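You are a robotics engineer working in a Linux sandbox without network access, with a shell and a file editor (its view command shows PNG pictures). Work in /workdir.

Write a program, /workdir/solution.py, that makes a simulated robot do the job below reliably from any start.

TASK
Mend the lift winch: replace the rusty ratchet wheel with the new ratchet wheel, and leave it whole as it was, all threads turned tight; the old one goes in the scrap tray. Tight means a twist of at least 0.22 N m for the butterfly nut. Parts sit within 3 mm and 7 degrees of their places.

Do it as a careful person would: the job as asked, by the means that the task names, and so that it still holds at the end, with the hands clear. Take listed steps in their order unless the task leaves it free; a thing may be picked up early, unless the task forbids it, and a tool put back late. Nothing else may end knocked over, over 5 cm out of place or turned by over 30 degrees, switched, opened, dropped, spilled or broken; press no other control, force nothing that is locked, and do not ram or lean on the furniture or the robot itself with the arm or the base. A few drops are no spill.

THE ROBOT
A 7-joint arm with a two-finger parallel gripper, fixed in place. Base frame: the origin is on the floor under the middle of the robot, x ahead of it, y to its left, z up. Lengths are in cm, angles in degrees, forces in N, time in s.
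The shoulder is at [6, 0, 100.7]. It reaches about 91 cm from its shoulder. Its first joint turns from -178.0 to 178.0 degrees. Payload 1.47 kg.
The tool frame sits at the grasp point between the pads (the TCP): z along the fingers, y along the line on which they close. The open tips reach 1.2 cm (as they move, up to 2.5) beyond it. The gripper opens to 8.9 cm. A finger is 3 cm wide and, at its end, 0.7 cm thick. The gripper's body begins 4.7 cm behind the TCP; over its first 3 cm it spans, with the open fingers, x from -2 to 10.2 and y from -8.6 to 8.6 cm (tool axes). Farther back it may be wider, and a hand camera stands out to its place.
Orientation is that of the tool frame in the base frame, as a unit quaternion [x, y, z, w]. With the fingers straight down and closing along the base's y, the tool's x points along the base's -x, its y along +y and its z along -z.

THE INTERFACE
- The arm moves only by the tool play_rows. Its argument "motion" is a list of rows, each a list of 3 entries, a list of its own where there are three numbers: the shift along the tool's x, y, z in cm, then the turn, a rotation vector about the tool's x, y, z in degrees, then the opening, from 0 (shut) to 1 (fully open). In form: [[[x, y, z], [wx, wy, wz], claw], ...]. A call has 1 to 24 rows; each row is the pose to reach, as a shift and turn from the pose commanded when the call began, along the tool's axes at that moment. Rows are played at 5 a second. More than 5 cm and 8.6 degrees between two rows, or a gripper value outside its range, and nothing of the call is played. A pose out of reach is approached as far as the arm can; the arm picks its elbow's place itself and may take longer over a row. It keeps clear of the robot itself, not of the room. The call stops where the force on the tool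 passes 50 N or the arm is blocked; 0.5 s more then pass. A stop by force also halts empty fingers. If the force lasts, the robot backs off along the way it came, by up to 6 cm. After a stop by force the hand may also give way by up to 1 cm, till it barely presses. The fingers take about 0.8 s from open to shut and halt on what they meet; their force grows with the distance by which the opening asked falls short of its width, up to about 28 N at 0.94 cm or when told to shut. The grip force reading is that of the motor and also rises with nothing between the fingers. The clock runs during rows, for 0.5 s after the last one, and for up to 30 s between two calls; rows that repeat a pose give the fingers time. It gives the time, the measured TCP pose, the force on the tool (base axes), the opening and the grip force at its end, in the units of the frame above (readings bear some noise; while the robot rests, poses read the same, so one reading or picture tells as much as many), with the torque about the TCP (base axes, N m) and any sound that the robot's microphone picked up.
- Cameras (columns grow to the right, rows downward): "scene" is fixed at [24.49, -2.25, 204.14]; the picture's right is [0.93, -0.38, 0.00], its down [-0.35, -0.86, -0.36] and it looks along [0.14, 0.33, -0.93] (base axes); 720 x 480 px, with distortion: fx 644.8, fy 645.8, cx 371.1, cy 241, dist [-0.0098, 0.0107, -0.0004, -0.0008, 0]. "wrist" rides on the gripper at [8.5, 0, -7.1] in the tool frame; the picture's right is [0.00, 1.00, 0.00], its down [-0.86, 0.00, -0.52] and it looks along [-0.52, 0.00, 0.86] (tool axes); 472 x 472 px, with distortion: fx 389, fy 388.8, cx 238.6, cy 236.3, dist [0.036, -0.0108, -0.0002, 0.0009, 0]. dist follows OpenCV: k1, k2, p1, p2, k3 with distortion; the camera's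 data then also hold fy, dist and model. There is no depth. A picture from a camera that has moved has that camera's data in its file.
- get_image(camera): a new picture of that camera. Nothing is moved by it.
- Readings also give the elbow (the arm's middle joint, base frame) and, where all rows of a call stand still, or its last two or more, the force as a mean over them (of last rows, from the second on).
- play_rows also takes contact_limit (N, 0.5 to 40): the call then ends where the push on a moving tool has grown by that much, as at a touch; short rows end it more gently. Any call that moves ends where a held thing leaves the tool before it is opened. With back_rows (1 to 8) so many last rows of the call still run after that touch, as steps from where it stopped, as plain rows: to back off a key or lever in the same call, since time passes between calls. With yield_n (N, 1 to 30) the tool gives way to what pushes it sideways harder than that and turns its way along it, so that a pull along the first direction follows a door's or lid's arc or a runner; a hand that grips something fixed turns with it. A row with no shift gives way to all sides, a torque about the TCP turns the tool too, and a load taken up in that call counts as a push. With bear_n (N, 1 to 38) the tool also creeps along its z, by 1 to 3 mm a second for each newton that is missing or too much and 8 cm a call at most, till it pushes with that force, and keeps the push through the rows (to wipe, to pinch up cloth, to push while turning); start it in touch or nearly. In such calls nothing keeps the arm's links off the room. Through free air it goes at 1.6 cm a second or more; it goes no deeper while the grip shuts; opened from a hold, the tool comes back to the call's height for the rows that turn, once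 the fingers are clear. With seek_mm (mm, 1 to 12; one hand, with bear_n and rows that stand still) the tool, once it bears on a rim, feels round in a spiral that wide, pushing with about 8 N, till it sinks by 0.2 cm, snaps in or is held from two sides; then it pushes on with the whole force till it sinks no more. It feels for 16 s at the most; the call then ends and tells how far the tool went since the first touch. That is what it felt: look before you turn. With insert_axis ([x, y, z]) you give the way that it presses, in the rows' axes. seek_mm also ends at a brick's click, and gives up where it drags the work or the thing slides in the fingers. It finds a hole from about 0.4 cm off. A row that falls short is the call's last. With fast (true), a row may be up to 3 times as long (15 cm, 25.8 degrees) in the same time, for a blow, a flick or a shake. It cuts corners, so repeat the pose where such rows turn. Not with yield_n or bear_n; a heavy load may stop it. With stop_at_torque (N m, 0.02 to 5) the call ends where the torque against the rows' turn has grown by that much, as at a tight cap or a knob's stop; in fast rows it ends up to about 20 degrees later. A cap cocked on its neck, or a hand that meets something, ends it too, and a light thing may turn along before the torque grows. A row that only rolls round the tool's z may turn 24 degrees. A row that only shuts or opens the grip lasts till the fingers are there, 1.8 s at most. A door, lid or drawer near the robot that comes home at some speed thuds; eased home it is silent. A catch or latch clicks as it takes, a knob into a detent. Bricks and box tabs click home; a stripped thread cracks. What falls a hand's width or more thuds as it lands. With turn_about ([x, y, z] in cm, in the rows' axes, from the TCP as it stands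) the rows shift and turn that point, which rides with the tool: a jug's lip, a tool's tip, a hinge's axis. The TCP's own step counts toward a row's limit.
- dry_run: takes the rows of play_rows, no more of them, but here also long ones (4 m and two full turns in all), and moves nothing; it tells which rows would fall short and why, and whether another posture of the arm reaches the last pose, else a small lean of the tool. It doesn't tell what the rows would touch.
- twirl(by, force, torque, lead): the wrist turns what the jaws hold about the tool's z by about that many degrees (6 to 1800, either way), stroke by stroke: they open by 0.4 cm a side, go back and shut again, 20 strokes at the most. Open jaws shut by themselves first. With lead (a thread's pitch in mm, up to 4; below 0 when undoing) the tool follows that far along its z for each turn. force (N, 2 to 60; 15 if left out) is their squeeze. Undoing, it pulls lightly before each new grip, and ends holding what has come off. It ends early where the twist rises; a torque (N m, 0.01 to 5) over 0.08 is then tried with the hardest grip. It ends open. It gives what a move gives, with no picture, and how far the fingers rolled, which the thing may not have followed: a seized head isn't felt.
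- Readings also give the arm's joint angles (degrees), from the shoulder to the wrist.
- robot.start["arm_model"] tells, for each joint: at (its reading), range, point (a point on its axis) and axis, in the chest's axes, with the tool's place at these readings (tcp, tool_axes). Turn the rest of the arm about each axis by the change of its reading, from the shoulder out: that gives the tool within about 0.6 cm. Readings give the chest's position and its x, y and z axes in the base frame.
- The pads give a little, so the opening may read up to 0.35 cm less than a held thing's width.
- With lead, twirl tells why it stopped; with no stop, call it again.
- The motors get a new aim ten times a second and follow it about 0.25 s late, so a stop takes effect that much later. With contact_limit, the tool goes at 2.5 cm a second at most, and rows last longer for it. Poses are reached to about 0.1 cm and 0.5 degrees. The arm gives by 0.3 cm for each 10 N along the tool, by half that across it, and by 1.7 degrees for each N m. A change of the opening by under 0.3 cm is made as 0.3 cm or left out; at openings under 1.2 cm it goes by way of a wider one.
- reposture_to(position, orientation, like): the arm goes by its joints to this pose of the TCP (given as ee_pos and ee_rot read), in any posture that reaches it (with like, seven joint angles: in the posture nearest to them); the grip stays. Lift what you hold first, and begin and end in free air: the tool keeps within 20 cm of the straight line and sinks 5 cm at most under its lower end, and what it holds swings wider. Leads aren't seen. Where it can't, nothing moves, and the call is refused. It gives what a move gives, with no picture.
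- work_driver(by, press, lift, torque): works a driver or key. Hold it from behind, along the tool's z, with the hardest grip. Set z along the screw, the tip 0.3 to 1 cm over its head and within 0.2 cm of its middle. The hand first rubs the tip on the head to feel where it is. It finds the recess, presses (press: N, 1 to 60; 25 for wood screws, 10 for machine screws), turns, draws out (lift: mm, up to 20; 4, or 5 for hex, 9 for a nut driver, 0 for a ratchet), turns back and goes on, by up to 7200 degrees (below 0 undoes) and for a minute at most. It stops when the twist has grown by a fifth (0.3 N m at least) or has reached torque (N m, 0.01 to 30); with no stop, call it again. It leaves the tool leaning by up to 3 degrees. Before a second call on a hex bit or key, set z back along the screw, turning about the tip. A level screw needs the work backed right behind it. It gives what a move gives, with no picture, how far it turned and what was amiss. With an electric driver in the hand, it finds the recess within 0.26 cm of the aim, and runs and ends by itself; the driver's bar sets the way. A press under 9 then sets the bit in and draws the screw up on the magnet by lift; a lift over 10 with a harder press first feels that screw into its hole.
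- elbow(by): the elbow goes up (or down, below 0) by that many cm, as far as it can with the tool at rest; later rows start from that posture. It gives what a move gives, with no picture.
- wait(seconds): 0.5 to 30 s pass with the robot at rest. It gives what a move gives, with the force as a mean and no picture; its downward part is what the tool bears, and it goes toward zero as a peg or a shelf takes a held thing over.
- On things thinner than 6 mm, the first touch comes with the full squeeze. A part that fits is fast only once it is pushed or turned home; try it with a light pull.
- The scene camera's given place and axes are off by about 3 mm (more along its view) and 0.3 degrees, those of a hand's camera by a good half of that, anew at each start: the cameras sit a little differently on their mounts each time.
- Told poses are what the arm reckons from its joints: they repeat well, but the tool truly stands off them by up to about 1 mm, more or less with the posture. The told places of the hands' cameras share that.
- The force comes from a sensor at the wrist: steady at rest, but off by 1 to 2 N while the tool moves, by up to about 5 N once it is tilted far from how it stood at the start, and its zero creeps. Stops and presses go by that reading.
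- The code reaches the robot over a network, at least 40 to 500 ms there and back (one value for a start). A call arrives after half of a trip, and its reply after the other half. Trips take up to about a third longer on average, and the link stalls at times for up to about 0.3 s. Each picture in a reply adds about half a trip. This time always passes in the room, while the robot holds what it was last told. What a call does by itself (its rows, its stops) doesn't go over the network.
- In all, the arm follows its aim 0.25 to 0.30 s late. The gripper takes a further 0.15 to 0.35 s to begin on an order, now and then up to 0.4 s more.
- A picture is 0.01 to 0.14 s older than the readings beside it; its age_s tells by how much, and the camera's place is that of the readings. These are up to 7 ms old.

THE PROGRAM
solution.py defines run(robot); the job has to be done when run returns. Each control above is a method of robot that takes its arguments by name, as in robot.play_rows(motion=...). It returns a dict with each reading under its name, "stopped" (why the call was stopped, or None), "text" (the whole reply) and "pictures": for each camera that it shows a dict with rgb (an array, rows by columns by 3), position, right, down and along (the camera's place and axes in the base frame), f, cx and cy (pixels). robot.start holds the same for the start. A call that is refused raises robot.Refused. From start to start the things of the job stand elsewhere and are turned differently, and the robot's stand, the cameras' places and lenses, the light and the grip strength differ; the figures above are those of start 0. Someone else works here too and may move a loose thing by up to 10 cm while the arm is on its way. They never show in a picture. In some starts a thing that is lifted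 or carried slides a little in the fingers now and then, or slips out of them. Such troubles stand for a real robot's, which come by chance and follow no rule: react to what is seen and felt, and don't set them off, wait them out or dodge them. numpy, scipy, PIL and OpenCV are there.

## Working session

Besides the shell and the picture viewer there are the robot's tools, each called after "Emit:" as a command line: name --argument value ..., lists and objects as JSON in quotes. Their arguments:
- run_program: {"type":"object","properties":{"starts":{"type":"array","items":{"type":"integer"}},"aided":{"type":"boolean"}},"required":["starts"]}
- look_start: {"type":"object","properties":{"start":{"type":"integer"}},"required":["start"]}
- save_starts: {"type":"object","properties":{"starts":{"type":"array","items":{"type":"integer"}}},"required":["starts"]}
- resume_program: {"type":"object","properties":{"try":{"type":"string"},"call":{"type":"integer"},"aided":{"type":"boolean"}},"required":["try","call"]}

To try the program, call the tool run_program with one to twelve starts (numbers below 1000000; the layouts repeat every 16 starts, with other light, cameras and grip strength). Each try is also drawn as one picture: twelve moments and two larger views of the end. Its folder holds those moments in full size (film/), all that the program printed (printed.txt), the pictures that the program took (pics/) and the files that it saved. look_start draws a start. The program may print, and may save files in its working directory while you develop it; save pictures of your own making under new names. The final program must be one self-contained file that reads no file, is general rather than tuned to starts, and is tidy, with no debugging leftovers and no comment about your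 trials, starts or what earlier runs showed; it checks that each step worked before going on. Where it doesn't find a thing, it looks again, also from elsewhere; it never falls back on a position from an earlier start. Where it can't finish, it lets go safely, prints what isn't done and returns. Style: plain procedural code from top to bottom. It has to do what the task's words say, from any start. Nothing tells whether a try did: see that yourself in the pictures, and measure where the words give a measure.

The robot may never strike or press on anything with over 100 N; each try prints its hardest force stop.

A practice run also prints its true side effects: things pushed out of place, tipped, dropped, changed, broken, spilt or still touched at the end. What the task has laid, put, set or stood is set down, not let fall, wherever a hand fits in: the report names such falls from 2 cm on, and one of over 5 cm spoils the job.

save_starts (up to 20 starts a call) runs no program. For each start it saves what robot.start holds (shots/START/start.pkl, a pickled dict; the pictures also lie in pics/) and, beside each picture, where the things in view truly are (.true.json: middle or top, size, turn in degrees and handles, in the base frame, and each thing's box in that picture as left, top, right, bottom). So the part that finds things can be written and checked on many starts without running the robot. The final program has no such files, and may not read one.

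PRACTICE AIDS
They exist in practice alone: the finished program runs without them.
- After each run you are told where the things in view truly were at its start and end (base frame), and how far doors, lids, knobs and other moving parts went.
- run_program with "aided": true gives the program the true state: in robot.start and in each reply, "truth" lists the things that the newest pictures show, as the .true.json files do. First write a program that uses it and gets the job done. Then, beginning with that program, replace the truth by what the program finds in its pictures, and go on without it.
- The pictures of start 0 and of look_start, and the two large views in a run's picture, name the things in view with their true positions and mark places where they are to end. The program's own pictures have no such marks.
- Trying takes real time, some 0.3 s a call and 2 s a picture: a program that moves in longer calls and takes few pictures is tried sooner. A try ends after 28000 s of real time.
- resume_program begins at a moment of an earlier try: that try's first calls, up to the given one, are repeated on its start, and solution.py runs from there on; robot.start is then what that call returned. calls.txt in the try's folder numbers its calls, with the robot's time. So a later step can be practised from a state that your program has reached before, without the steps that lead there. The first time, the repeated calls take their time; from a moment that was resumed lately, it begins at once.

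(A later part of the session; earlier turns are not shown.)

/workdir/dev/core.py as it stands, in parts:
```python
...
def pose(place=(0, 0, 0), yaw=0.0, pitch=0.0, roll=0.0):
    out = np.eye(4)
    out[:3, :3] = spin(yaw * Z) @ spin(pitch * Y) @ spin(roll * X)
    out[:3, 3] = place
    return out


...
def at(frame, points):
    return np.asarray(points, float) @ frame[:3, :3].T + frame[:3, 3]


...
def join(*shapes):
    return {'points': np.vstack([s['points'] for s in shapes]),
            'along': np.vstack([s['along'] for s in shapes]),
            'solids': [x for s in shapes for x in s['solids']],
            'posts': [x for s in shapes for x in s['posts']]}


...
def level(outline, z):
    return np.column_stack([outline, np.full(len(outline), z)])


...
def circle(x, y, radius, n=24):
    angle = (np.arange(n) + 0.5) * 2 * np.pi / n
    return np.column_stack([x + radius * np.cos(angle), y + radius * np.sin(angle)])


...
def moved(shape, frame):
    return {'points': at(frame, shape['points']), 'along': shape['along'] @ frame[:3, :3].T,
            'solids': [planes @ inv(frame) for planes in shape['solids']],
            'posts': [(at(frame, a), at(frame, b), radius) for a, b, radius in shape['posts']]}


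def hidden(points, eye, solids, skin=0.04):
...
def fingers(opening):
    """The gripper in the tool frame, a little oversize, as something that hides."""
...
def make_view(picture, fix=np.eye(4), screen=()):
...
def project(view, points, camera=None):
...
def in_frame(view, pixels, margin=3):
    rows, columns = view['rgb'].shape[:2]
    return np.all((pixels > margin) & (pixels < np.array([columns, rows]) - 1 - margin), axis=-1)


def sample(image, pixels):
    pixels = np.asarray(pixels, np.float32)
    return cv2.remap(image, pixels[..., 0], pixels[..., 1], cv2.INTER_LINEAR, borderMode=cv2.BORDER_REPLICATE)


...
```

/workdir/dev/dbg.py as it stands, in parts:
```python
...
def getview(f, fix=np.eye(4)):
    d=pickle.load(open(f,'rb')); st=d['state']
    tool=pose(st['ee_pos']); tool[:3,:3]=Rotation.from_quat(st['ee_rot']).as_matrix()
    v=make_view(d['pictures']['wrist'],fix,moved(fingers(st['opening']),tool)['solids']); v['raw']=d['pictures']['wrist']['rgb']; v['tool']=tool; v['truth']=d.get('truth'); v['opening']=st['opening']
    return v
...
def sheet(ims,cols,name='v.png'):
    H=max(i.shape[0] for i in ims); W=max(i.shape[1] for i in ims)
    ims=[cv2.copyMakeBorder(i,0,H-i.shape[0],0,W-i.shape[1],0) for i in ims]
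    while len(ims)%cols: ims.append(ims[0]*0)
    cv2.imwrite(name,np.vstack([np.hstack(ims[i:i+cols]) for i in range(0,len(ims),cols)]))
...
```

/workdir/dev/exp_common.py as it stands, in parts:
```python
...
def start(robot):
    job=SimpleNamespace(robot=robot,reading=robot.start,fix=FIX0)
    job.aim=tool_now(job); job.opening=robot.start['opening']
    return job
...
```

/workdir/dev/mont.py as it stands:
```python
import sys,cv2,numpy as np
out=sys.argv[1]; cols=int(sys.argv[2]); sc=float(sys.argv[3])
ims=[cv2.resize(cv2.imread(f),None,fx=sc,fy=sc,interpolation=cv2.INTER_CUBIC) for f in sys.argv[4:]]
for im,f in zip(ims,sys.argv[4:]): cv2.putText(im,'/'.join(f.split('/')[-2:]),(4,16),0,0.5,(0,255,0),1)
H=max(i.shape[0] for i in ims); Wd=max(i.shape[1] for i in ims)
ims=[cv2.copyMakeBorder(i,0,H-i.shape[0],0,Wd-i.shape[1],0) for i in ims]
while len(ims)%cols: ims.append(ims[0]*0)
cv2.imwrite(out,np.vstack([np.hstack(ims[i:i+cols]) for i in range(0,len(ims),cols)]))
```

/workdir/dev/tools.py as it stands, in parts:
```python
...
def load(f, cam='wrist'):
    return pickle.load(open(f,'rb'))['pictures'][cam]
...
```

Emit:
resume_program --try "006_start0" --call 355 --aided true

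```text
start 0: the program ran to its end; ended at 609 s after 48 calls; force stops 0; side effects: none; picture: runs/009_start0/film.png
truly, at the start (base frame, cm): new ratchet wheel middle [24.9, 45.4, 75.1], turned 178.0 degrees; ratchet guard middle [38.6, 39.2, 78.9], turned -45.0 degrees; winch crank middle [34.2, 43.6, 83.4], turned -45.0 degrees; butterfly nut middle [40.7, 37.0, 80.9], turned -45.0 degrees; butterfly nut middle [37.5, 40.3, 83.9], turned -45.0 degrees; rusty ratchet wheel middle [37.5, 40.3, 79.1], turned -45.0 degrees; scrap top [55.9, 24.7, 74.4], turned -45.0 degrees
truly, at the end (base frame, cm): new ratchet wheel middle [24.9, 45.4, 75.1], turned 178.0 degrees; ratchet guard middle [17.1, 53.7, 74.9], turned -45.0 degrees; winch crank middle [28.7, 51.7, 75.6], turned 3.0 degrees; butterfly nut middle [46.6, 31.0, 75.0], turned -45.0 degrees; butterfly nut middle [41.0, 25.5, 75.0], turned 135.0 degrees; rusty ratchet wheel middle [55.9, 24.7, 75.5], turned -45.0 degrees; scrap top [55.9, 24.7, 74.4], turned -45.0 degrees; leaflet middle [56.3, 62.0, 87.3], turned -55.0 degrees; scrap tray middle [55.9, 24.7, 75.4], turned -45.0 degrees
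 t=587.8 p=[34.31, 43.4, 87.07] yaw=-45.3 F=[0.6, 0.1, -2.2] T=[0.01, 0.04, 0.03] op=1.81 gf=28.2 j=[-69.0, -28.1, 119.6, 113.1, 30.2, 55.7, 81.1] stop=stopped in row 9: the force on the tool changed by as much as was asked; the commanded pose now lies on the row's line, as far along as the tool got [([34.3, 43.4, 85.9], -45.0, 1, [82.5, 89.3])]
     [([34.1, 43.4, 87.4], -45.0, 1, [84.0, 90.8])]
   descend err [-0.011 -0.092  0.015] -> [-0.001  0.008  0.415] rot [-0.08  0.01  0.03] False
0 0.12 0 t=593.5 p=[34.29, 43.53, 84.55] yaw=-45.2 F=[0.6, -0.2, -2.5] T=[0.02, 0.07, 0.03] op=1.81 gf=28.0 j=[-70.4, -31.2, 121.6, 113.9, 33.9, 53.4, 78.8] stop=None [([34.3, 43.6, 83.4], -45.0, 1, [80.0, 86.8])]
     [([34.2, 43.5, 87.4], -45.0, 1, [84.0, 90.8])]
   descend err [-0.022  0.008 -0.025] -> [ 0.098 -0.052  2.915] rot [-0.16 -0.2   0.03] True
-0.12 0 0 t=598.6 p=[34.22, 43.47, 87.05] yaw=-45.2 F=[2.5, -1.1, -2.0] T=[-0.04, -0.1, 0.08] op=1.81 gf=28.4 j=[-68.3, -28.5, 119.0, 113.1, 30.6, 55.8, 81.0] stop=stopped in row 9: the force on the tool changed by as much as was asked; the commanded pose now lies on the row's line, as far along as the tool got [([34.2, 43.5, 85.9], -45.0, 1, [82.5, 89.2])]
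     [([34.0, 43.6, 87.5], -45.0, 1, [84.0, 90.9])]
   descend err [-0.146  0.039  0.055] -> [0.074 0.059 1.925] rot [ 0.04 -0.05 -0.16] True
0 0 4 t=603.5 p=[34.07, 43.26, 86.06] yaw=-41.4 F=[2.1, 2.0, -3.2] T=[0.1, 0.04, 0.07] op=1.81 gf=28.0 j=[-68.6, -29.0, 119.6, 114.2, 31.8, 54.5, 76.2] stop=stopped in row 12: the force on the tool changed by as much as was asked; the commanded pose now lies on the row's line, as far along as the tool got [([34.0, 43.3, 84.9], -41.0, 1, [81.5, 88.3])]
     [([34.1, 43.4, 87.6], -45.0, 1, [84.2, 91.0])]
   descend err [-0.039 -0.036  0.165] -> [-0.009  0.094  2.995] rot [ 0.28 -0.01 -0.33] True
0.2 0.1 0 t=608.0 p=[34.41, 43.46, 87.13] yaw=-45.5 F=[-0.9, 0.9, -1.2] T=[-0.01, 0.08, 0.01] op=1.81 gf=28.0 j=[-67.5, -29.4, 117.5, 113.0, 32.3, 56.2, 79.9] stop=stopped in row 8: the force on the tool changed by as much as was asked; the commanded pose now lies on the row's line, as far along as the tool got [([34.4, 43.5, 85.9], -46.0, 1, [82.5, 89.4])]
     [([29.7, 50.1, 77.2], -7.0, 106, [73.5, 80.9])]
after held exp [37.551 40.224 84.659] ypr [-4.497e+01 -4.000e-02 -6.000e-02] 
   fit [37.541 40.254 84.661] ypr [-45.51  -0.09  -0.08] 0.07592687755823135
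   winch [37.474 40.345 73.9  ] ypr [-44.93   0.     0.  ] 0.8903804421424866
```

```bash
cd /workdir; sed 's/ j=\[[^]]*\]//; s/stopped in row \([0-9]*\):.*as far along as the tool got/STOP\1/' runs/009_start0/printed.txt | cut -c1-250;  cd runs/009_start0; python3 ../../dev/mont.py ../../dev/v.png 4 0.8 hub_held.png arm45_look.png arm45_held.png after_held.png
```

```text
hub seen [29.196 57.193 74.23 ] ypr [-45.21 -12.8    0.  ] 0.7162240147590637
   descend err [ 0.228 -0.081  0.047] -> [-0.032  0.079 -0.003] rot [-0.    0.14  0.38] False
grip t=548.8 p=[28.67, 57.75, 77.27] yaw=-44.8 F=[-0.5, -1.1, -0.4] T=[0.06, -0.05, 0.04] op=2.89 gf=28.3 stop=None [([25.5, 60.9, 76.5], -45.0, 13, [72.0, 81.1])]
up t=551.3 p=[28.66, 57.78, 79.21] yaw=-44.8 F=[-0.5, -0.6, -1.5] T=[0.12, -0.01, 0.06] op=2.89 gf=28.7 stop=None [([25.4, 61.0, 77.5], -45.0, 23, [72.1, 82.9])] [-0.3  0.1 -1.2] [0.03 0.03 0.02]
up t=552.5 p=[28.69, 57.73, 88.26] yaw=-44.8 F=[-0.2, -0.7, -2.6] T=[0.03, -0.12, 0.04] op=2.89 gf=27.7 stop=None [([25.6, 60.8, 84.5], -45.0, 46, [77.9, 91.2])]
over t=554.3 p=[37.46, 40.46, 90.16] yaw=-44.6 F=[0.4, -0.1, -2.6] T=[-0.08, -0.04, 0.02] op=2.89 gf=27.7 stop=None [([33.8, 44.1, 87.5], -45.0, 33, [81.4, 93.6])]
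hub held exp [37.493 40.373 87.046] ypr [-44.95  -0.14  -0.09] 
   fit [37.448 40.222 87.04 ] ypr [-46.74  -0.07   0.16] 0.2739962041378021
   winch [37.468 40.379 73.9  ] ypr [-44.67   0.     0.  ] 0.8070402145385742
back t=556.3 p=[28.63, 57.78, 89.21] yaw=-44.7 F=[-0.2, -0.6, -3.2] T=[-0.02, -0.12, 0.04] op=2.89 gf=28.1 stop=None [([25.5, 60.9, 85.5], -45.0, 46, [78.9, 92.1])]
   descend err [-0.07  0.06 -0.01] -> [0.01 0.03 0.01] rot [ 0.05 -0.14  0.12] True
down t=562.1 p=[28.69, 57.79, 77.26] yaw=-44.7 F=[0.3, -0.8, 0.1] T=[0.03, -0.05, 0.04] op=2.89 gf=28.1 stop=STOP18 [([25.6, 60.9, 76.5], -45.0, 13, [72.0, 81.1])]
[([25.6, 60.9, 76.5], -45.0, 13, [72.0, 81.1])]
arm45 seen [29.287 57.282 74.23 ] ypr [-44.72 -12.8    0.  ] 0.6420501470565796
   descend err [ 0.036 -0.069  0.029] -> [-0.014 -0.009 -0.031] rot [ 0.1   0.09 -0.1 ] False
grip t=572.9 p=[25.5, 61.0, 77.22] yaw=-44.8 F=[0.0, -0.4, -0.4] T=[0.05, -0.02, 0.03] op=1.81 gf=27.9 stop=None [([25.6, 60.9, 76.5], -45.0, 13, [72.0, 81.1])]
up t=575.3 p=[25.53, 61.06, 79.19] yaw=-44.8 F=[0.0, -0.8, -2.9] T=[0.1, -0.01, 0.04] op=1.81 gf=27.8 stop=None [([25.6, 61.0, 78.5], -45.0, 13, [73.9, 83.0])] [-0.2  0.  -2.5] [ 0.   -0.02  0.  ]
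up t=576.5 p=[25.49, 61.11, 88.21] yaw=-44.8 F=[-0.1, -0.5, -2.8] T=[0.06, -0.03, 0.04] op=1.81 gf=28.1 stop=None [([25.6, 61.0, 87.5], -45.0, 13, [83.0, 92.1])]
over t=578.4 p=[34.25, 43.57, 91.17] yaw=-45.0 F=[0.6, -0.6, -2.3] T=[0.07, 0.07, 0.01] op=1.81 gf=28.0 stop=None [([34.2, 43.6, 90.5], -45.0, 0, [87.1, 93.8])]
arm45 held exp [37.454 40.393 87.102] ypr [-4.493e+01 -3.000e-02 -3.000e-02] 
   fit [37.532 40.407 87.169] ypr [-44.82  -0.43  -0.4 ] 0.5750621557235718
   winch [37.455 40.361 73.9  ] ypr [-44.81   0.     0.  ] 0.8910102248191833
   descend err [0.053 0.073 0.095] -> [0.053 0.033 1.305] rot [ 0.33  0.09 -0.07] True
0 0 0 t=583.1 p=[34.26, 43.47, 85.44] yaw=-45.3 F=[2.4, -0.5, -3.4] T=[0.08, 0.02, 0.1] op=1.81 gf=27.9 stop=STOP14 [([34.2, 43.5, 84.7], -45.0, 1, [81.3, 88.1])]
     [([34.1, 43.4, 87.9], -45.0, 1, [84.6, 91.3])]
   descend err [-0.091  0.018  0.025] -> [0.019 0.048 2.935] rot [-0.08  0.01 -0.07] True
0.12 0 0 t=587.8 p=[34.31, 43.4, 87.07] yaw=-45.3 F=[0.6, 0.1, -2.2] T=[0.01, 0.04, 0.03] op=1.81 gf=28.2 stop=STOP9 [([34.3, 43.4, 85.9], -45.0, 1, [82.5, 89.3])]
     [([34.1, 43.4, 87.4], -45.0, 1, [84.0, 90.8])]
   descend err [-0.011 -0.092  0.015] -> [-0.001  0.008  0.415] rot [-0.08  0.01  0.03] False
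0 0.12 0 t=593.5 p=[34.29, 43.53, 84.55] yaw=-45.2 F=[0.6, -0.2, -2.5] T=[0.02, 0.07, 0.03] op=1.81 gf=28.0 stop=None [([34.3, 43.6, 83.4], -45.0, 1, [80.0, 86.8])]
     [([34.2, 43.5, 87.4], -45.0, 1, [84.0, 90.8])]
   descend err [-0.022  0.008 -0.025] -> [ 0.098 -0.052  2.915] rot [-0.16 -0.2   0.03] True
-0.12 0 0 t=598.6 p=[34.22, 43.47, 87.05] yaw=-45.2 F=[2.5, -1.1, -2.0] T=[-0.04, -0.1, 0.08] op=1.81 gf=28.4 stop=STOP9 [([34.2, 43.5, 85.9], -45.0, 1, [82.5, 89.2])]
     [([34.0, 43.6, 87.5], -45.0, 1, [84.0, 90.9])]
   descend err [-0.146  0.039  0.055] -> [0.074 0.059 1.925] rot [ 0.04 -0.05 -0.16] True
0 0 4 t=603.5 p=[34.07, 43.26, 86.06] yaw=-41.4 F=[2.1, 2.0, -3.2] T=[0.1, 0.04, 0.07] op=1.81 gf=28.0 stop=STOP12 [([34.0, 43.3, 84.9], -41.0, 1, [81.5, 88.3])]
     [([34.1, 43.4, 87.6], -45.0, 1, [84.2, 91.0])]
   descend err [-0.039 -0.036  0.165] -> [-0.009  0.094  2.995] rot [ 0.28 -0.01 -0.33] True
0.2 0.1 0 t=608.0 p=[34.41, 43.46, 87.13] yaw=-45.5 F=[-0.9, 0.9, -1.2] T=[-0.01, 0.08, 0.01] op=1.81 gf=28.0 stop=STOP8 [([34.4, 43.5, 85.9], -46.0, 1, [82.5, 89.4])]
     [([29.7, 50.1, 77.2], -7.0, 106, [73.5, 80.9])]
after held exp [37.551 40.224 84.659] ypr [-4.497e+01 -4.000e-02 -6.000e-02] 
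   fit [37.541 40.254 84.661] ypr [-45.51  -0.09  -0.08] 0.07592687755823135
   winch [37.474 40.345 73.9  ] ypr [-44.93   0.     0.  ] 0.8903804421424866
```

View /workdir/dev/v.png

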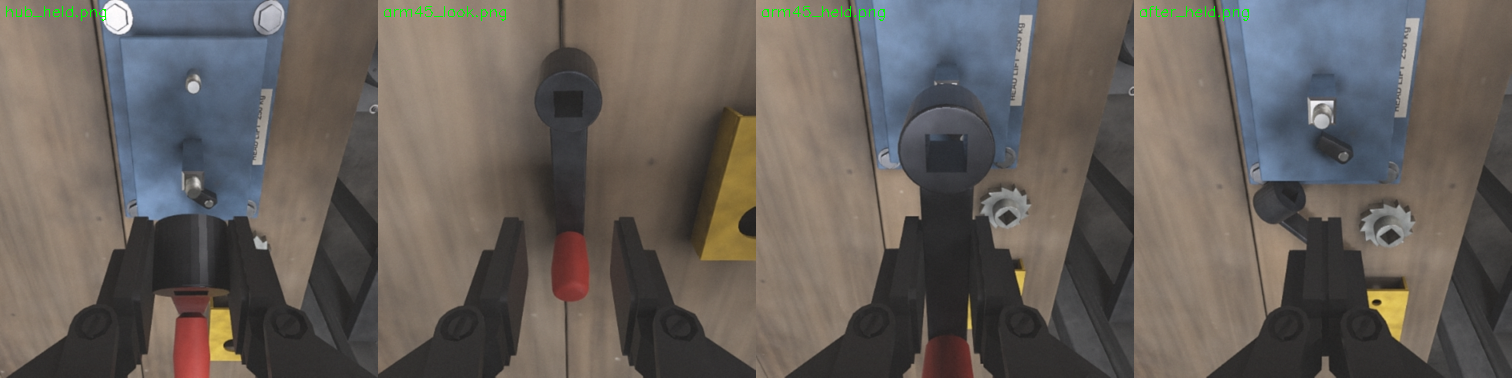

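```bash
cd /workdir/dev; cat > t5.py <<'EOF'
from dbg import *
import json
np.set_printoptions(precision=2,suppress=True,linewidth=200)
def truth(s):
    T=json.load(open(f'../shots/{s}/pics/000_scene.true.json'))['things']
    n=max([t for t in T if t['name']=='butterfly nut'],key=lambda t:t['centre'][2])
    g=[t for t in T if t['name']=='ratchet guard'][0]
    w=[t for t in T if t['name']=='new ratchet wheel']
    return pose(n['centre'][:2]+[74],g['yaw']),(w[0] if w else None),T
if __name__=='__main__':
  for s in range(16):
    d=pickle.load(open(f'../shots/{s}/start.pkl','rb')); v=make_view(d['pictures']['scene'])
    W,w,T=truth(s)
    def col(p,fr=W):
        c=sample(v['rgb'],project(v,at(fr,p))[None])[0]; c=np.median(c,0)+4
        return np.array([np.log(c[0]/c[1]),np.log(c[1]/c[2]),np.log(c[1])])
    wood=col([[u,vv,0] for u in (-20,-14,12,14) for vv in (-8,-4,0,4,8)])
    m=np.median(v['rgb'].reshape(-1,3),0)+4
    out=[('wood',wood),('med',np.array([np.log(m[0]/m[1]),np.log(m[1]/m[2]),np.log(m[1])])-wood),('yel',col([[2.2,2,5.9],[2.2,-2,5.9],[3,-2,5.9]])-wood),('blue',col([[-5,-3,4],[7.6,0,.4],[5,-5.3,.4],[-5,-5.3,0.4]])-wood),('handle',col([[-9.5,0,12.5]])-wood),('tray',col([[24,2,.4]])-wood),('wheel',col(level(circle(0,0,1.6,8),-0.3),pose(w['centre']))-wood),('floor',col([[0,-20,0],[5,-20,0],[-5,-20,0]])-wood)]
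    print(s,' '.join(f'{k}{x}' for k,x in out))
EOF
python3 t5.py
```

```text
0 wood[0.14 0.13 4.65] med[-0.07 -0.06 -0.18] yel[0.03 0.44 0.38] blue[-0.26 -0.29  0.02] handle[ 0.58 -0.07 -0.21] tray[ 0.47 -0.09 -0.25] wheel[-0.12 -0.13  0.61] floor[-0.08 -0.08 -0.45]
1 wood[0.14 0.21 4.71] med[-0.08 -0.08 -0.15] yel[0.06 0.56 0.37] blue[-0.26 -0.29 -0.01] handle[ 0.56 -0.05 -0.26] tray[ 0.59 -0.07 -0.34] wheel[-0.1  -0.1  -0.07] floor[-0.15 -0.19 -0.49]
2 wood[0.16 0.19 4.6 ] med[-0.06 -0.08 -0.14] yel[0.05 0.47 0.36] blue[-0.26 -0.29  0.02] handle[ 0.6  -0.08 -0.21] tray[ 0.45 -0.07 -0.21] wheel[-0.11 -0.09  0.43] floor[-0.14 -0.16 -0.48]
3 wood[0.15 0.17 4.57] med[-0.07 -0.06 -0.14] yel[0.04 0.48 0.32] blue[-0.24 -0.27 -0.07] handle[-0.12 -0.15  0.72] tray[ 0.5  -0.07 -0.26] wheel[-0.13 -0.13  0.73] floor[-0.11 -0.13 -0.38]
4 wood[0.14 0.19 4.8 ] med[-0.01 -0.04 -0.16] yel[0.04 0.46 0.35] blue[-0.26 -0.3   0.04] handle[ 0.65 -0.06 -0.3 ] tray[ 0.55 -0.07 -0.37] wheel[-0.09 -0.08  0.32] floor[-0.1  -0.16 -0.51]
5 wood[0.15 0.2  4.63] med[-0.03 -0.02 -0.08] yel[0.06 0.48 0.35] blue[-0.24 -0.29  0.04] handle[ 0.56 -0.06 -0.15] tray[ 0.58 -0.06 -0.29] wheel[-0.11 -0.09  0.7 ] floor[-0.11 -0.14 -0.5 ]
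6 wood[0.13 0.17 4.6 ] med[-0.03 -0.03 -0.05] yel[0.06 0.49 0.29] blue[-0.26 -0.26 -0.01] handle[ 0.54 -0.08 -0.24] tray[ 0.56 -0.07 -0.3 ] wheel[-0.1  -0.1   0.17] floor[-0.1  -0.11 -0.44]
7 wood[0.12 0.18 4.88] med[-0.03 -0.06 -0.17] yel[0.04 0.56 0.37] blue[-0.29 -0.32 -0.03] handle[ 0.66 -0.05 -0.33] tray[ 0.54 -0.05 -0.33] wheel[-0.08 -0.09  0.08] floor[-0.13 -0.15 -0.42]
8 wood[0.16 0.2  4.78] med[-0.1  -0.1  -0.18] yel[0.04 0.49 0.4 ] blue[-0.29 -0.32  0.05] handle[ 0.64 -0.07 -0.31] tray[ 0.5  -0.07 -0.28] wheel[-0.11 -0.11  0.43] floor[-0.15 -0.17 -0.43]
9 wood[0.12 0.17 4.76] med[-0.02 -0.05 -0.14] yel[0.05 0.47 0.36] blue[-0.28 -0.33  0.02] handle[ 0.64 -0.09 -0.26] tray[ 0.55 -0.1  -0.32] wheel[-0.11 -0.15  0.46] floor[-0.1  -0.12 -0.46]
10 wood[0.11 0.16 4.78] med[-0.08 -0.09 -0.14] yel[0.05 0.59 0.34] blue[-0.3  -0.27  0.06] handle[ 0.68 -0.05 -0.32] tray[ 0.65 -0.04 -0.39] wheel[-0.11 -0.1   0.39] floor[-0.13 -0.18 -0.57]
11 wood[0.14 0.19 4.61] med[-0.02 -0.01 -0.07] yel[0.06 0.49 0.35] blue[-0.23 -0.26  0.02] handle[ 0.53 -0.05 -0.14] tray[-0.11 -0.12  0.88] wheel[-0.09 -0.07  0.72] floor[-0.1  -0.13 -0.38]
12 wood[0.1  0.14 4.77] med[-0.03 -0.05 -0.13] yel[0.05 0.43 0.3 ] blue[-0.19 -0.11  0.03] handle[ 0.57 -0.08 -0.27] tray[ 0.58 -0.06 -0.35] wheel[-0.08 -0.12  0.42] floor[-0.08 -0.11 -0.54]
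13 wood[0.12 0.18 4.7 ] med[-0.06 -0.08 -0.18] yel[0.04 0.43 0.39] blue[-0.24 -0.27  0.05] handle[ 0.61 -0.08 -0.21] tray[ 0.55 -0.09 -0.32] wheel[-0.14 -0.16  0.66] floor[-0.12 -0.13 -0.46]
14 wood[0.18 0.22 4.74] med[-0.07 -0.07 -0.17] yel[0.04 0.56 0.36] blue[-0.3  -0.33  0.03] handle[ 0.66 -0.07 -0.27] tray[ 0.56 -0.08 -0.33] wheel[-0.16 -0.16  0.06] floor[-0.14 -0.19 -0.56]
15 wood[0.13 0.21 4.77] med[-0.08 -0.09 -0.2 ] yel[0.05 0.43 0.38] blue[-0.22 -0.27  0.04] handle[ 0.56 -0.08 -0.19] tray[ 0.56 -0.07 -0.27] wheel[-0.12 -0.15  0.57] floor[-0.14 -0.15 -0.56]
```

```bash
cd /workdir; python3 dev/mont.py dev/v.png 6 0.55 $(for s in 0 1 2 3 4 5 6 7 8 9 10 11 12 13 14 15; do echo shots/$s/pics/000_wrist.png; done)
```

```text
(no output)
```

View /workdir/dev/v.png

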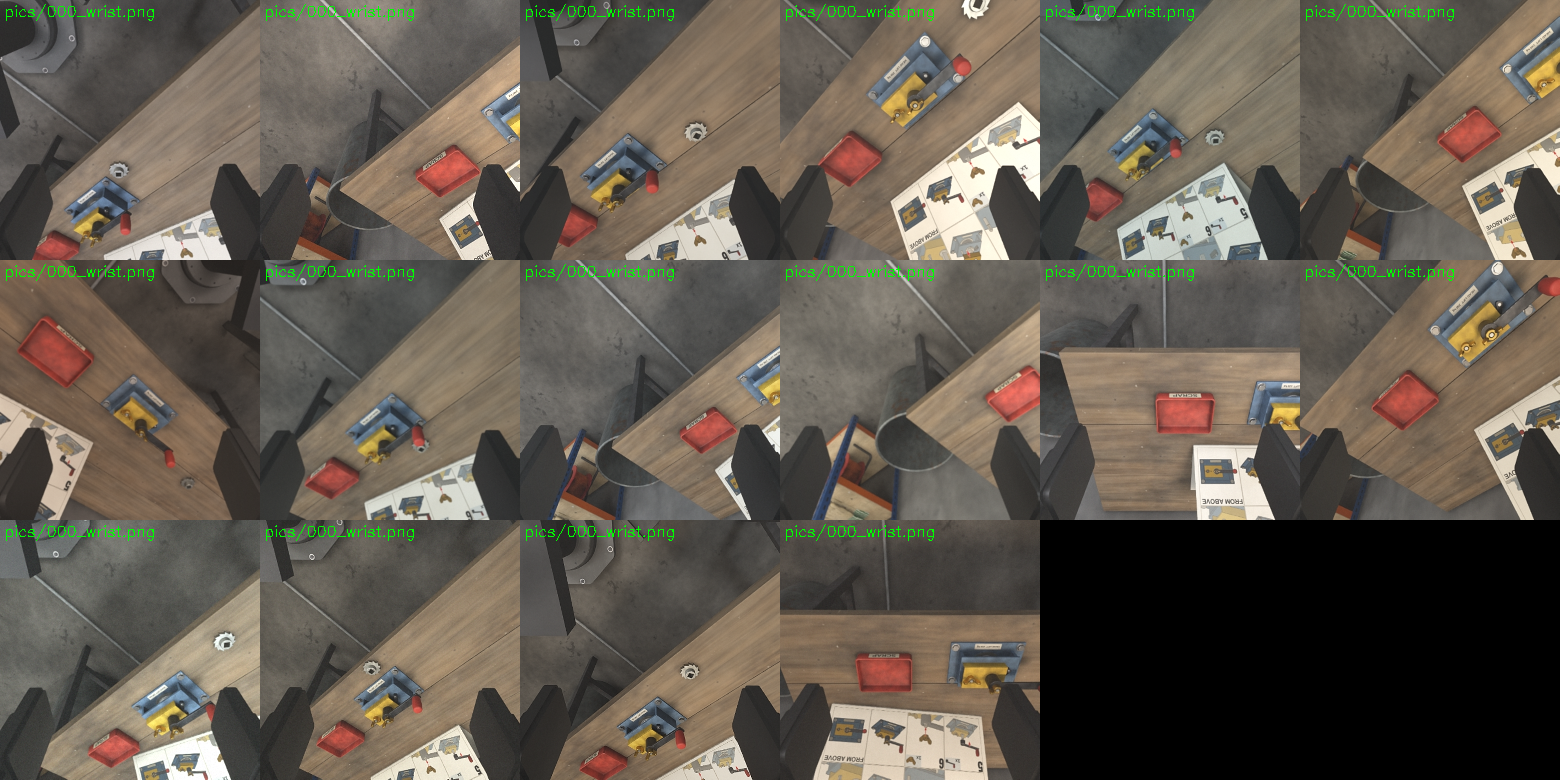

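```bash
cd /workdir/dev; cat > t6.py <<'EOF'
from t5 import *
ims=[]
def one(v,W):
    L=np.log(cv2.GaussianBlur(v['rgb'],(0,0),1.0)+4); T=np.dstack([L[...,0]-L[...,1],L[...,1]-L[...,2],L[...,1]])
    P=at(W,[[u,vv,0] for u in np.arange(-30,34,1.) for vv in np.arange(-10,10,1.) if abs(u)>10 and not 15<u<32 or abs(vv)>7.5])
    px=project(v,P); px=px[in_frame(v,px)&~hidden(P,v['camera'][:3,3],v['screen'])]
    T=T-np.median(sample(T,px[None])[0],0)
    w=T[...,0]+T[...,1]; d=T[...,0]-T[...,1]
    im=np.dstack([128+w*400]*3)
    wood=(np.abs(w)<0.12)&(np.abs(d)<0.12)&(T[...,2]<0.45)&(T[...,2]>-0.7)
    im[wood,1]+=50
    im[T[...,2]>0.45]=(255,200,0)
    return cv2.resize(np.clip(im,0,255).astype(np.uint8),None,fx=0.55,fy=0.55)
for s in range(16):
    d=pickle.load(open(f'../shots/{s}/start.pkl','rb')); tool=pose(d['ee_pos']); tool[:3,:3]=Rotation.from_quat(d['ee_rot']).as_matrix()
    v=make_view(d['pictures']['wrist'],screen=moved(fingers(8.88),tool)['solids']); ims.append(one(v,truth(s)[0]))
for f in 'a nut0 crank1 guard0 tray0 bare2 new0 new2'.split():
    ims.append(one(getview(f'../runs/006_start0/{f}.pkl'),truth(0)[0]))
sheet(ims,6)
EOF
python3 t6.py
```

```text
(no output)
```

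View /workdir/dev/v.png

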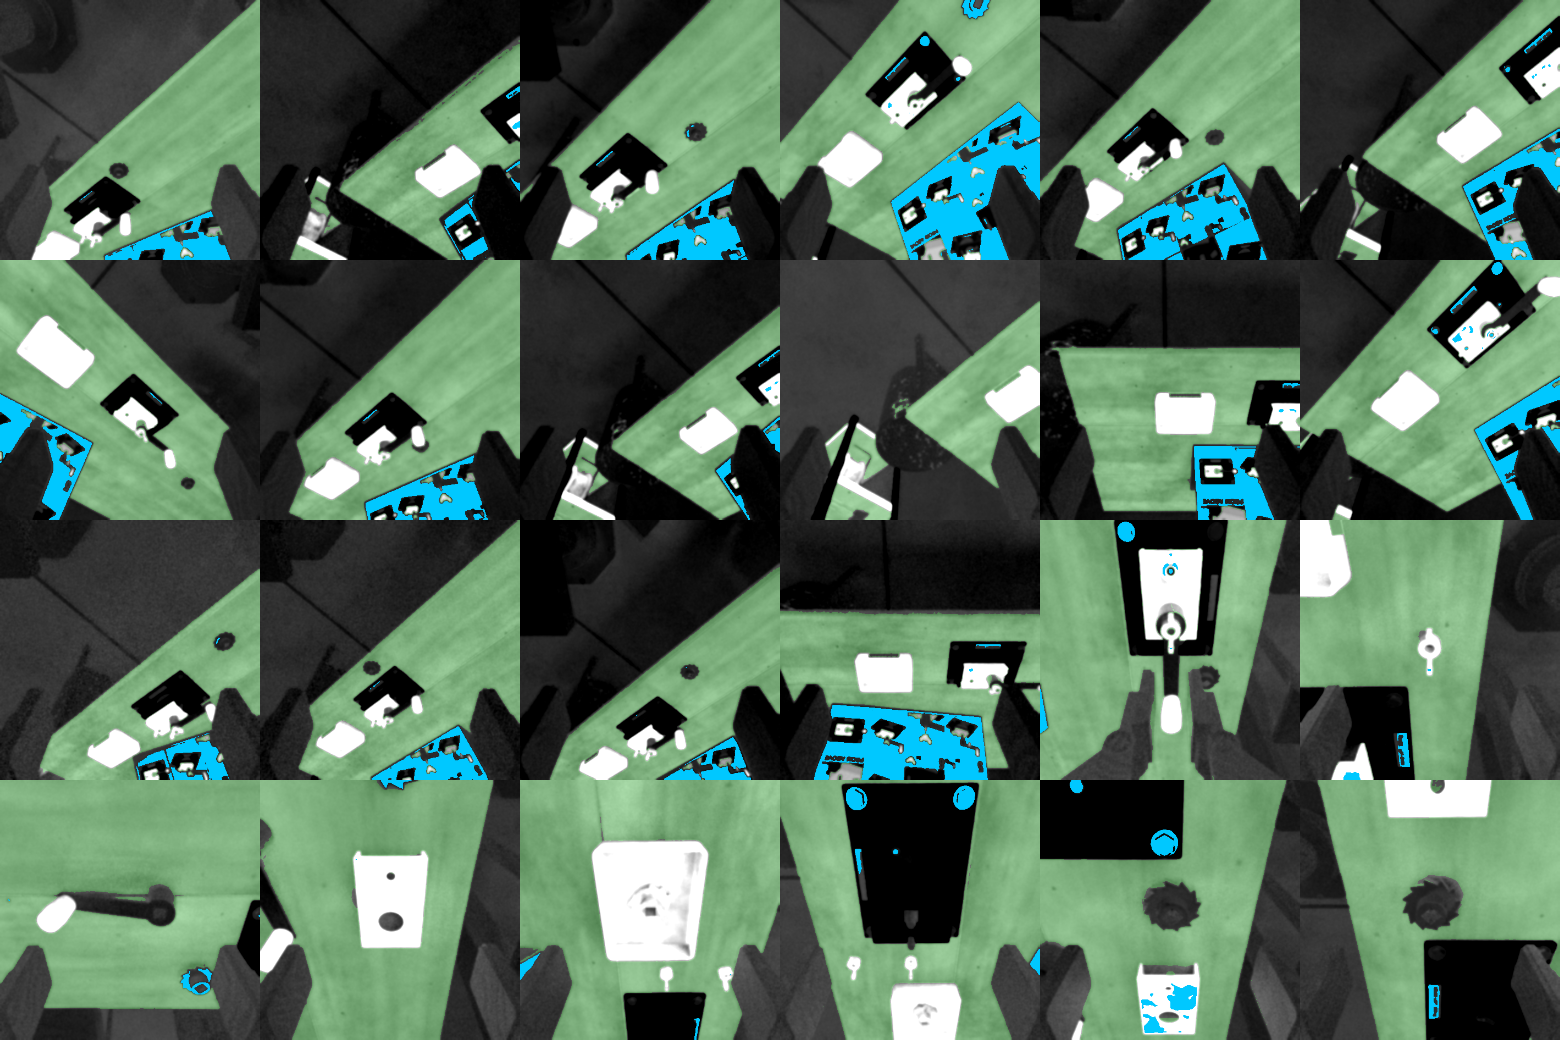

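```bash
cd /workdir/dev; cat > t7.py <<'EOF'
from t5 import *
exec(open('models.py').read())
fix,W=pickle.load(open('fix0.pkl','rb'))
def tint(v):
    L=np.log(v['rgb']+4); return np.dstack([L[...,0]-L[...,1],L[...,1]-L[...,2],L[...,1]])
def stat(f,name,P):
    v=getview(f,fix); T=tint(v)
    Q=at(W,[[u,vv,0] for u in np.arange(-30,34,1.) for vv in np.arange(-10,10,1.) if abs(u)>10 and not 15<u<32 or abs(vv)>7.5])
    px=project(v,Q); px=px[in_frame(v,px)&~hidden(Q,v['camera'][:3,3],v['screen'])]
    ref=np.median(sample(T,px[None])[0],0)
    c=sample(T,project(v,P)[None])[0]-ref
    print(f[-14:],name,'ref',ref,'lo',c.min(0),'med',np.median(c,0),'hi',c.max(0))
R='../runs/006_start0/'; z=73.9
ring=level(circle(0,0,0.66,8),1.07); wing=np.array([[s*x,0,h] for s in (-1,1) for x,h in ((1.2,1.6),(1.55,1.7))])
for k in (0,1): stat(R+f'nut{k}.pkl','nut',at(pose([41.03,25.5,z],-45),np.vstack([ring,wing])))
wh=np.vstack([level(circle(0,0,1.6,8),0.82),level(circle(0,0,1.0,8),2.2)])
stat(R+'tray0.pkl','rusty',at(pose([55.87,24.7,z+.4],-45),wh))
stat(R+'tray0.pkl','tray',at(pose([55.87,24.7,z+.4],-45),level(circle(0,0,4,8),0)))
for k in range(5): stat(R+f'noguard{k}.pkl','rusty',at(W@pose([0,0,4]),wh))
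for k in range(4): stat(R+f'new{k}.pkl','new',at(pose([24.9,45.42,z]),wh))
C=pose([29.17,57.2,z+.33],-45,-12.8)
for k in range(3):
    stat(R+f'crank{k}.pkl','steel',at(C,[[0,1,2.6],[0,-1,2.6],[1,0,2.6],[-3,0,2.5],[-5,0,2.5],[-7,0,2.5]]))
    stat(R+f'crank{k}.pkl','handle',at(C,[[-9.5,0,6],[-9.5,0,5],[-9.5,0,4]]))
for k in range(2): stat(R+f'guard{k}.pkl','guard',at(pose([15.94,54.9,z],-45),[[x,y,1.9] for x in (-2,2,5) for y in (-2,2)]))
for k in range(2): stat(R+f'bare{k}.pkl','deck',at(W,[[x,y,4] for x in (-2,2,5) for y in (-3,3)]))
EOF
python3 t7.py; python3 - <<'EOF'
import cv2
a=cv2.imread('/workdir/shots/1/pics/000_scene.png')[60:240,120:290]; b=cv2.imread('/workdir/shots/5/pics/000_scene.png')[190:370,460:630]; c=cv2.imread('/workdir/shots/11/pics/000_scene.png')[170:350,390:560]
import numpy as np
cv2.imwrite('/workdir/dev/v.png',cv2.resize(np.hstack([a,b,c]),None,fx=2.5,fy=2.5,interpolation=cv2.INTER_CUBIC))
EOF
```

```text
tart0/nut0.pkl nut ref [0.12 0.12 4.65] lo [-0.    0.29 -0.54] med [ 0.08  0.4  -0.1 ] hi [0.14 0.45 0.63]
tart0/nut1.pkl nut ref [0.12 0.11 4.6 ] lo [ 0.07  0.34 -0.4 ] med [0.09 0.44 0.29] hi [0.15 0.49 0.44]
art0/tray0.pkl rusty ref [0.11 0.11 4.73] lo [ 0.23  0.06 -0.71] med [ 0.26  0.09 -0.25] hi [ 0.32  0.16 -0.11]
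art0/tray0.pkl tray ref [0.11 0.11 4.73] lo [ 0.33 -0.1  -0.52] med [ 0.49 -0.08 -0.3 ] hi [ 0.59 -0.04 -0.14]
0/noguard0.pkl rusty ref [0.11 0.12 4.76] lo [-0.13 -0.26 -0.74] med [ 0.22  0.04 -0.57] hi [ 0.31  0.11 -0.38]
0/noguard1.pkl rusty ref [0.11 0.11 4.73] lo [-0.15 -0.23 -0.91] med [ 0.17  0.01 -0.61] hi [ 0.28  0.1  -0.03]
0/noguard2.pkl rusty ref [0.12 0.11 4.67] lo [-0.14 -0.24 -0.91] med [ 0.17  0.02 -0.58] hi [ 0.3   0.1  -0.38]
0/noguard3.pkl rusty ref [0.12 0.12 4.77] lo [ 0.12 -0.05 -0.4 ] med [ 0.21  0.03 -0.27] hi [ 0.29  0.13 -0.06]
0/noguard4.pkl rusty ref [0.11 0.11 4.81] lo [-0.12 -0.22 -0.52] med [ 0.22  0.06 -0.32] hi [ 0.31  0.15 -0.18]
tart0/new0.pkl new ref [0.12 0.13 4.71] lo [-0.13 -0.12 -0.54] med [-0.11 -0.1  -0.21] hi [-0.11 -0.08  0.09]
tart0/new1.pkl new ref [0.12 0.12 4.77] lo [-0.12 -0.12 -0.24] med [-0.11 -0.11  0.47] hi [-0.1  -0.1   0.56]
tart0/new2.pkl new ref [0.12 0.12 4.73] lo [-0.12 -0.13 -0.59] med [-0.11 -0.12  0.09] hi [-0.1  -0.08  0.39]
tart0/new3.pkl new ref [0.11 0.12 4.84] lo [-0.12 -0.13  0.61] med [-0.1  -0.12  0.65] hi [-0.1  -0.12  0.66]
rt0/crank0.pkl steel ref [0.12 0.13 4.47] lo [-0.12 -0.17 -0.69] med [-0.11 -0.15 -0.56] hi [-0.04 -0.12 -0.51]
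rt0/crank0.pkl handle ref [0.12 0.13 4.47] lo [ 0.63 -0.07 -0.49] med [ 0.64 -0.06 -0.42] hi [ 0.68 -0.05 -0.17]
rt0/crank1.pkl steel ref [0.11 0.12 4.58] lo [-0.12 -0.15 -0.62] med [-0.11 -0.15 -0.52] hi [-0.1  -0.12 -0.38]
rt0/crank1.pkl handle ref [0.11 0.12 4.58] lo [ 0.57 -0.06 -0.64] med [ 0.59 -0.06 -0.59] hi [ 0.64 -0.05 -0.31]
rt0/crank2.pkl steel ref [0.12 0.12 4.62] lo [-0.14 -0.21 -0.55] med [-0.14 -0.19 -0.14] hi [-0.11 -0.16  0.  ]
rt0/crank2.pkl handle ref [0.12 0.12 4.62] lo [ 0.66 -0.07 -0.43] med [ 0.7  -0.06 -0.18] hi [ 0.73 -0.04 -0.1 ]
rt0/guard0.pkl guard ref [0.12 0.13 4.74] lo [ 0.04  0.51 -0.11] med [0.06 0.59 0.16] hi [0.08 0.62 0.34]
rt0/guard1.pkl guard ref [0.12 0.12 4.8 ] lo [0.01 0.42 0.19] med [0.02 0.46 0.4 ] hi [0.05 0.52 0.47]
art0/bare0.pkl deck ref [0.11 0.12 4.79] lo [-0.3  -0.32 -0.22] med [-0.28 -0.3  -0.09] hi [-0.26 -0.29  0.06]
art0/bare1.pkl deck ref [0.11 0.11 4.71] lo [-0.27 -0.3  -0.05] med [-0.26 -0.28 -0.01] hi [-0.22 -0.25  0.11]
```

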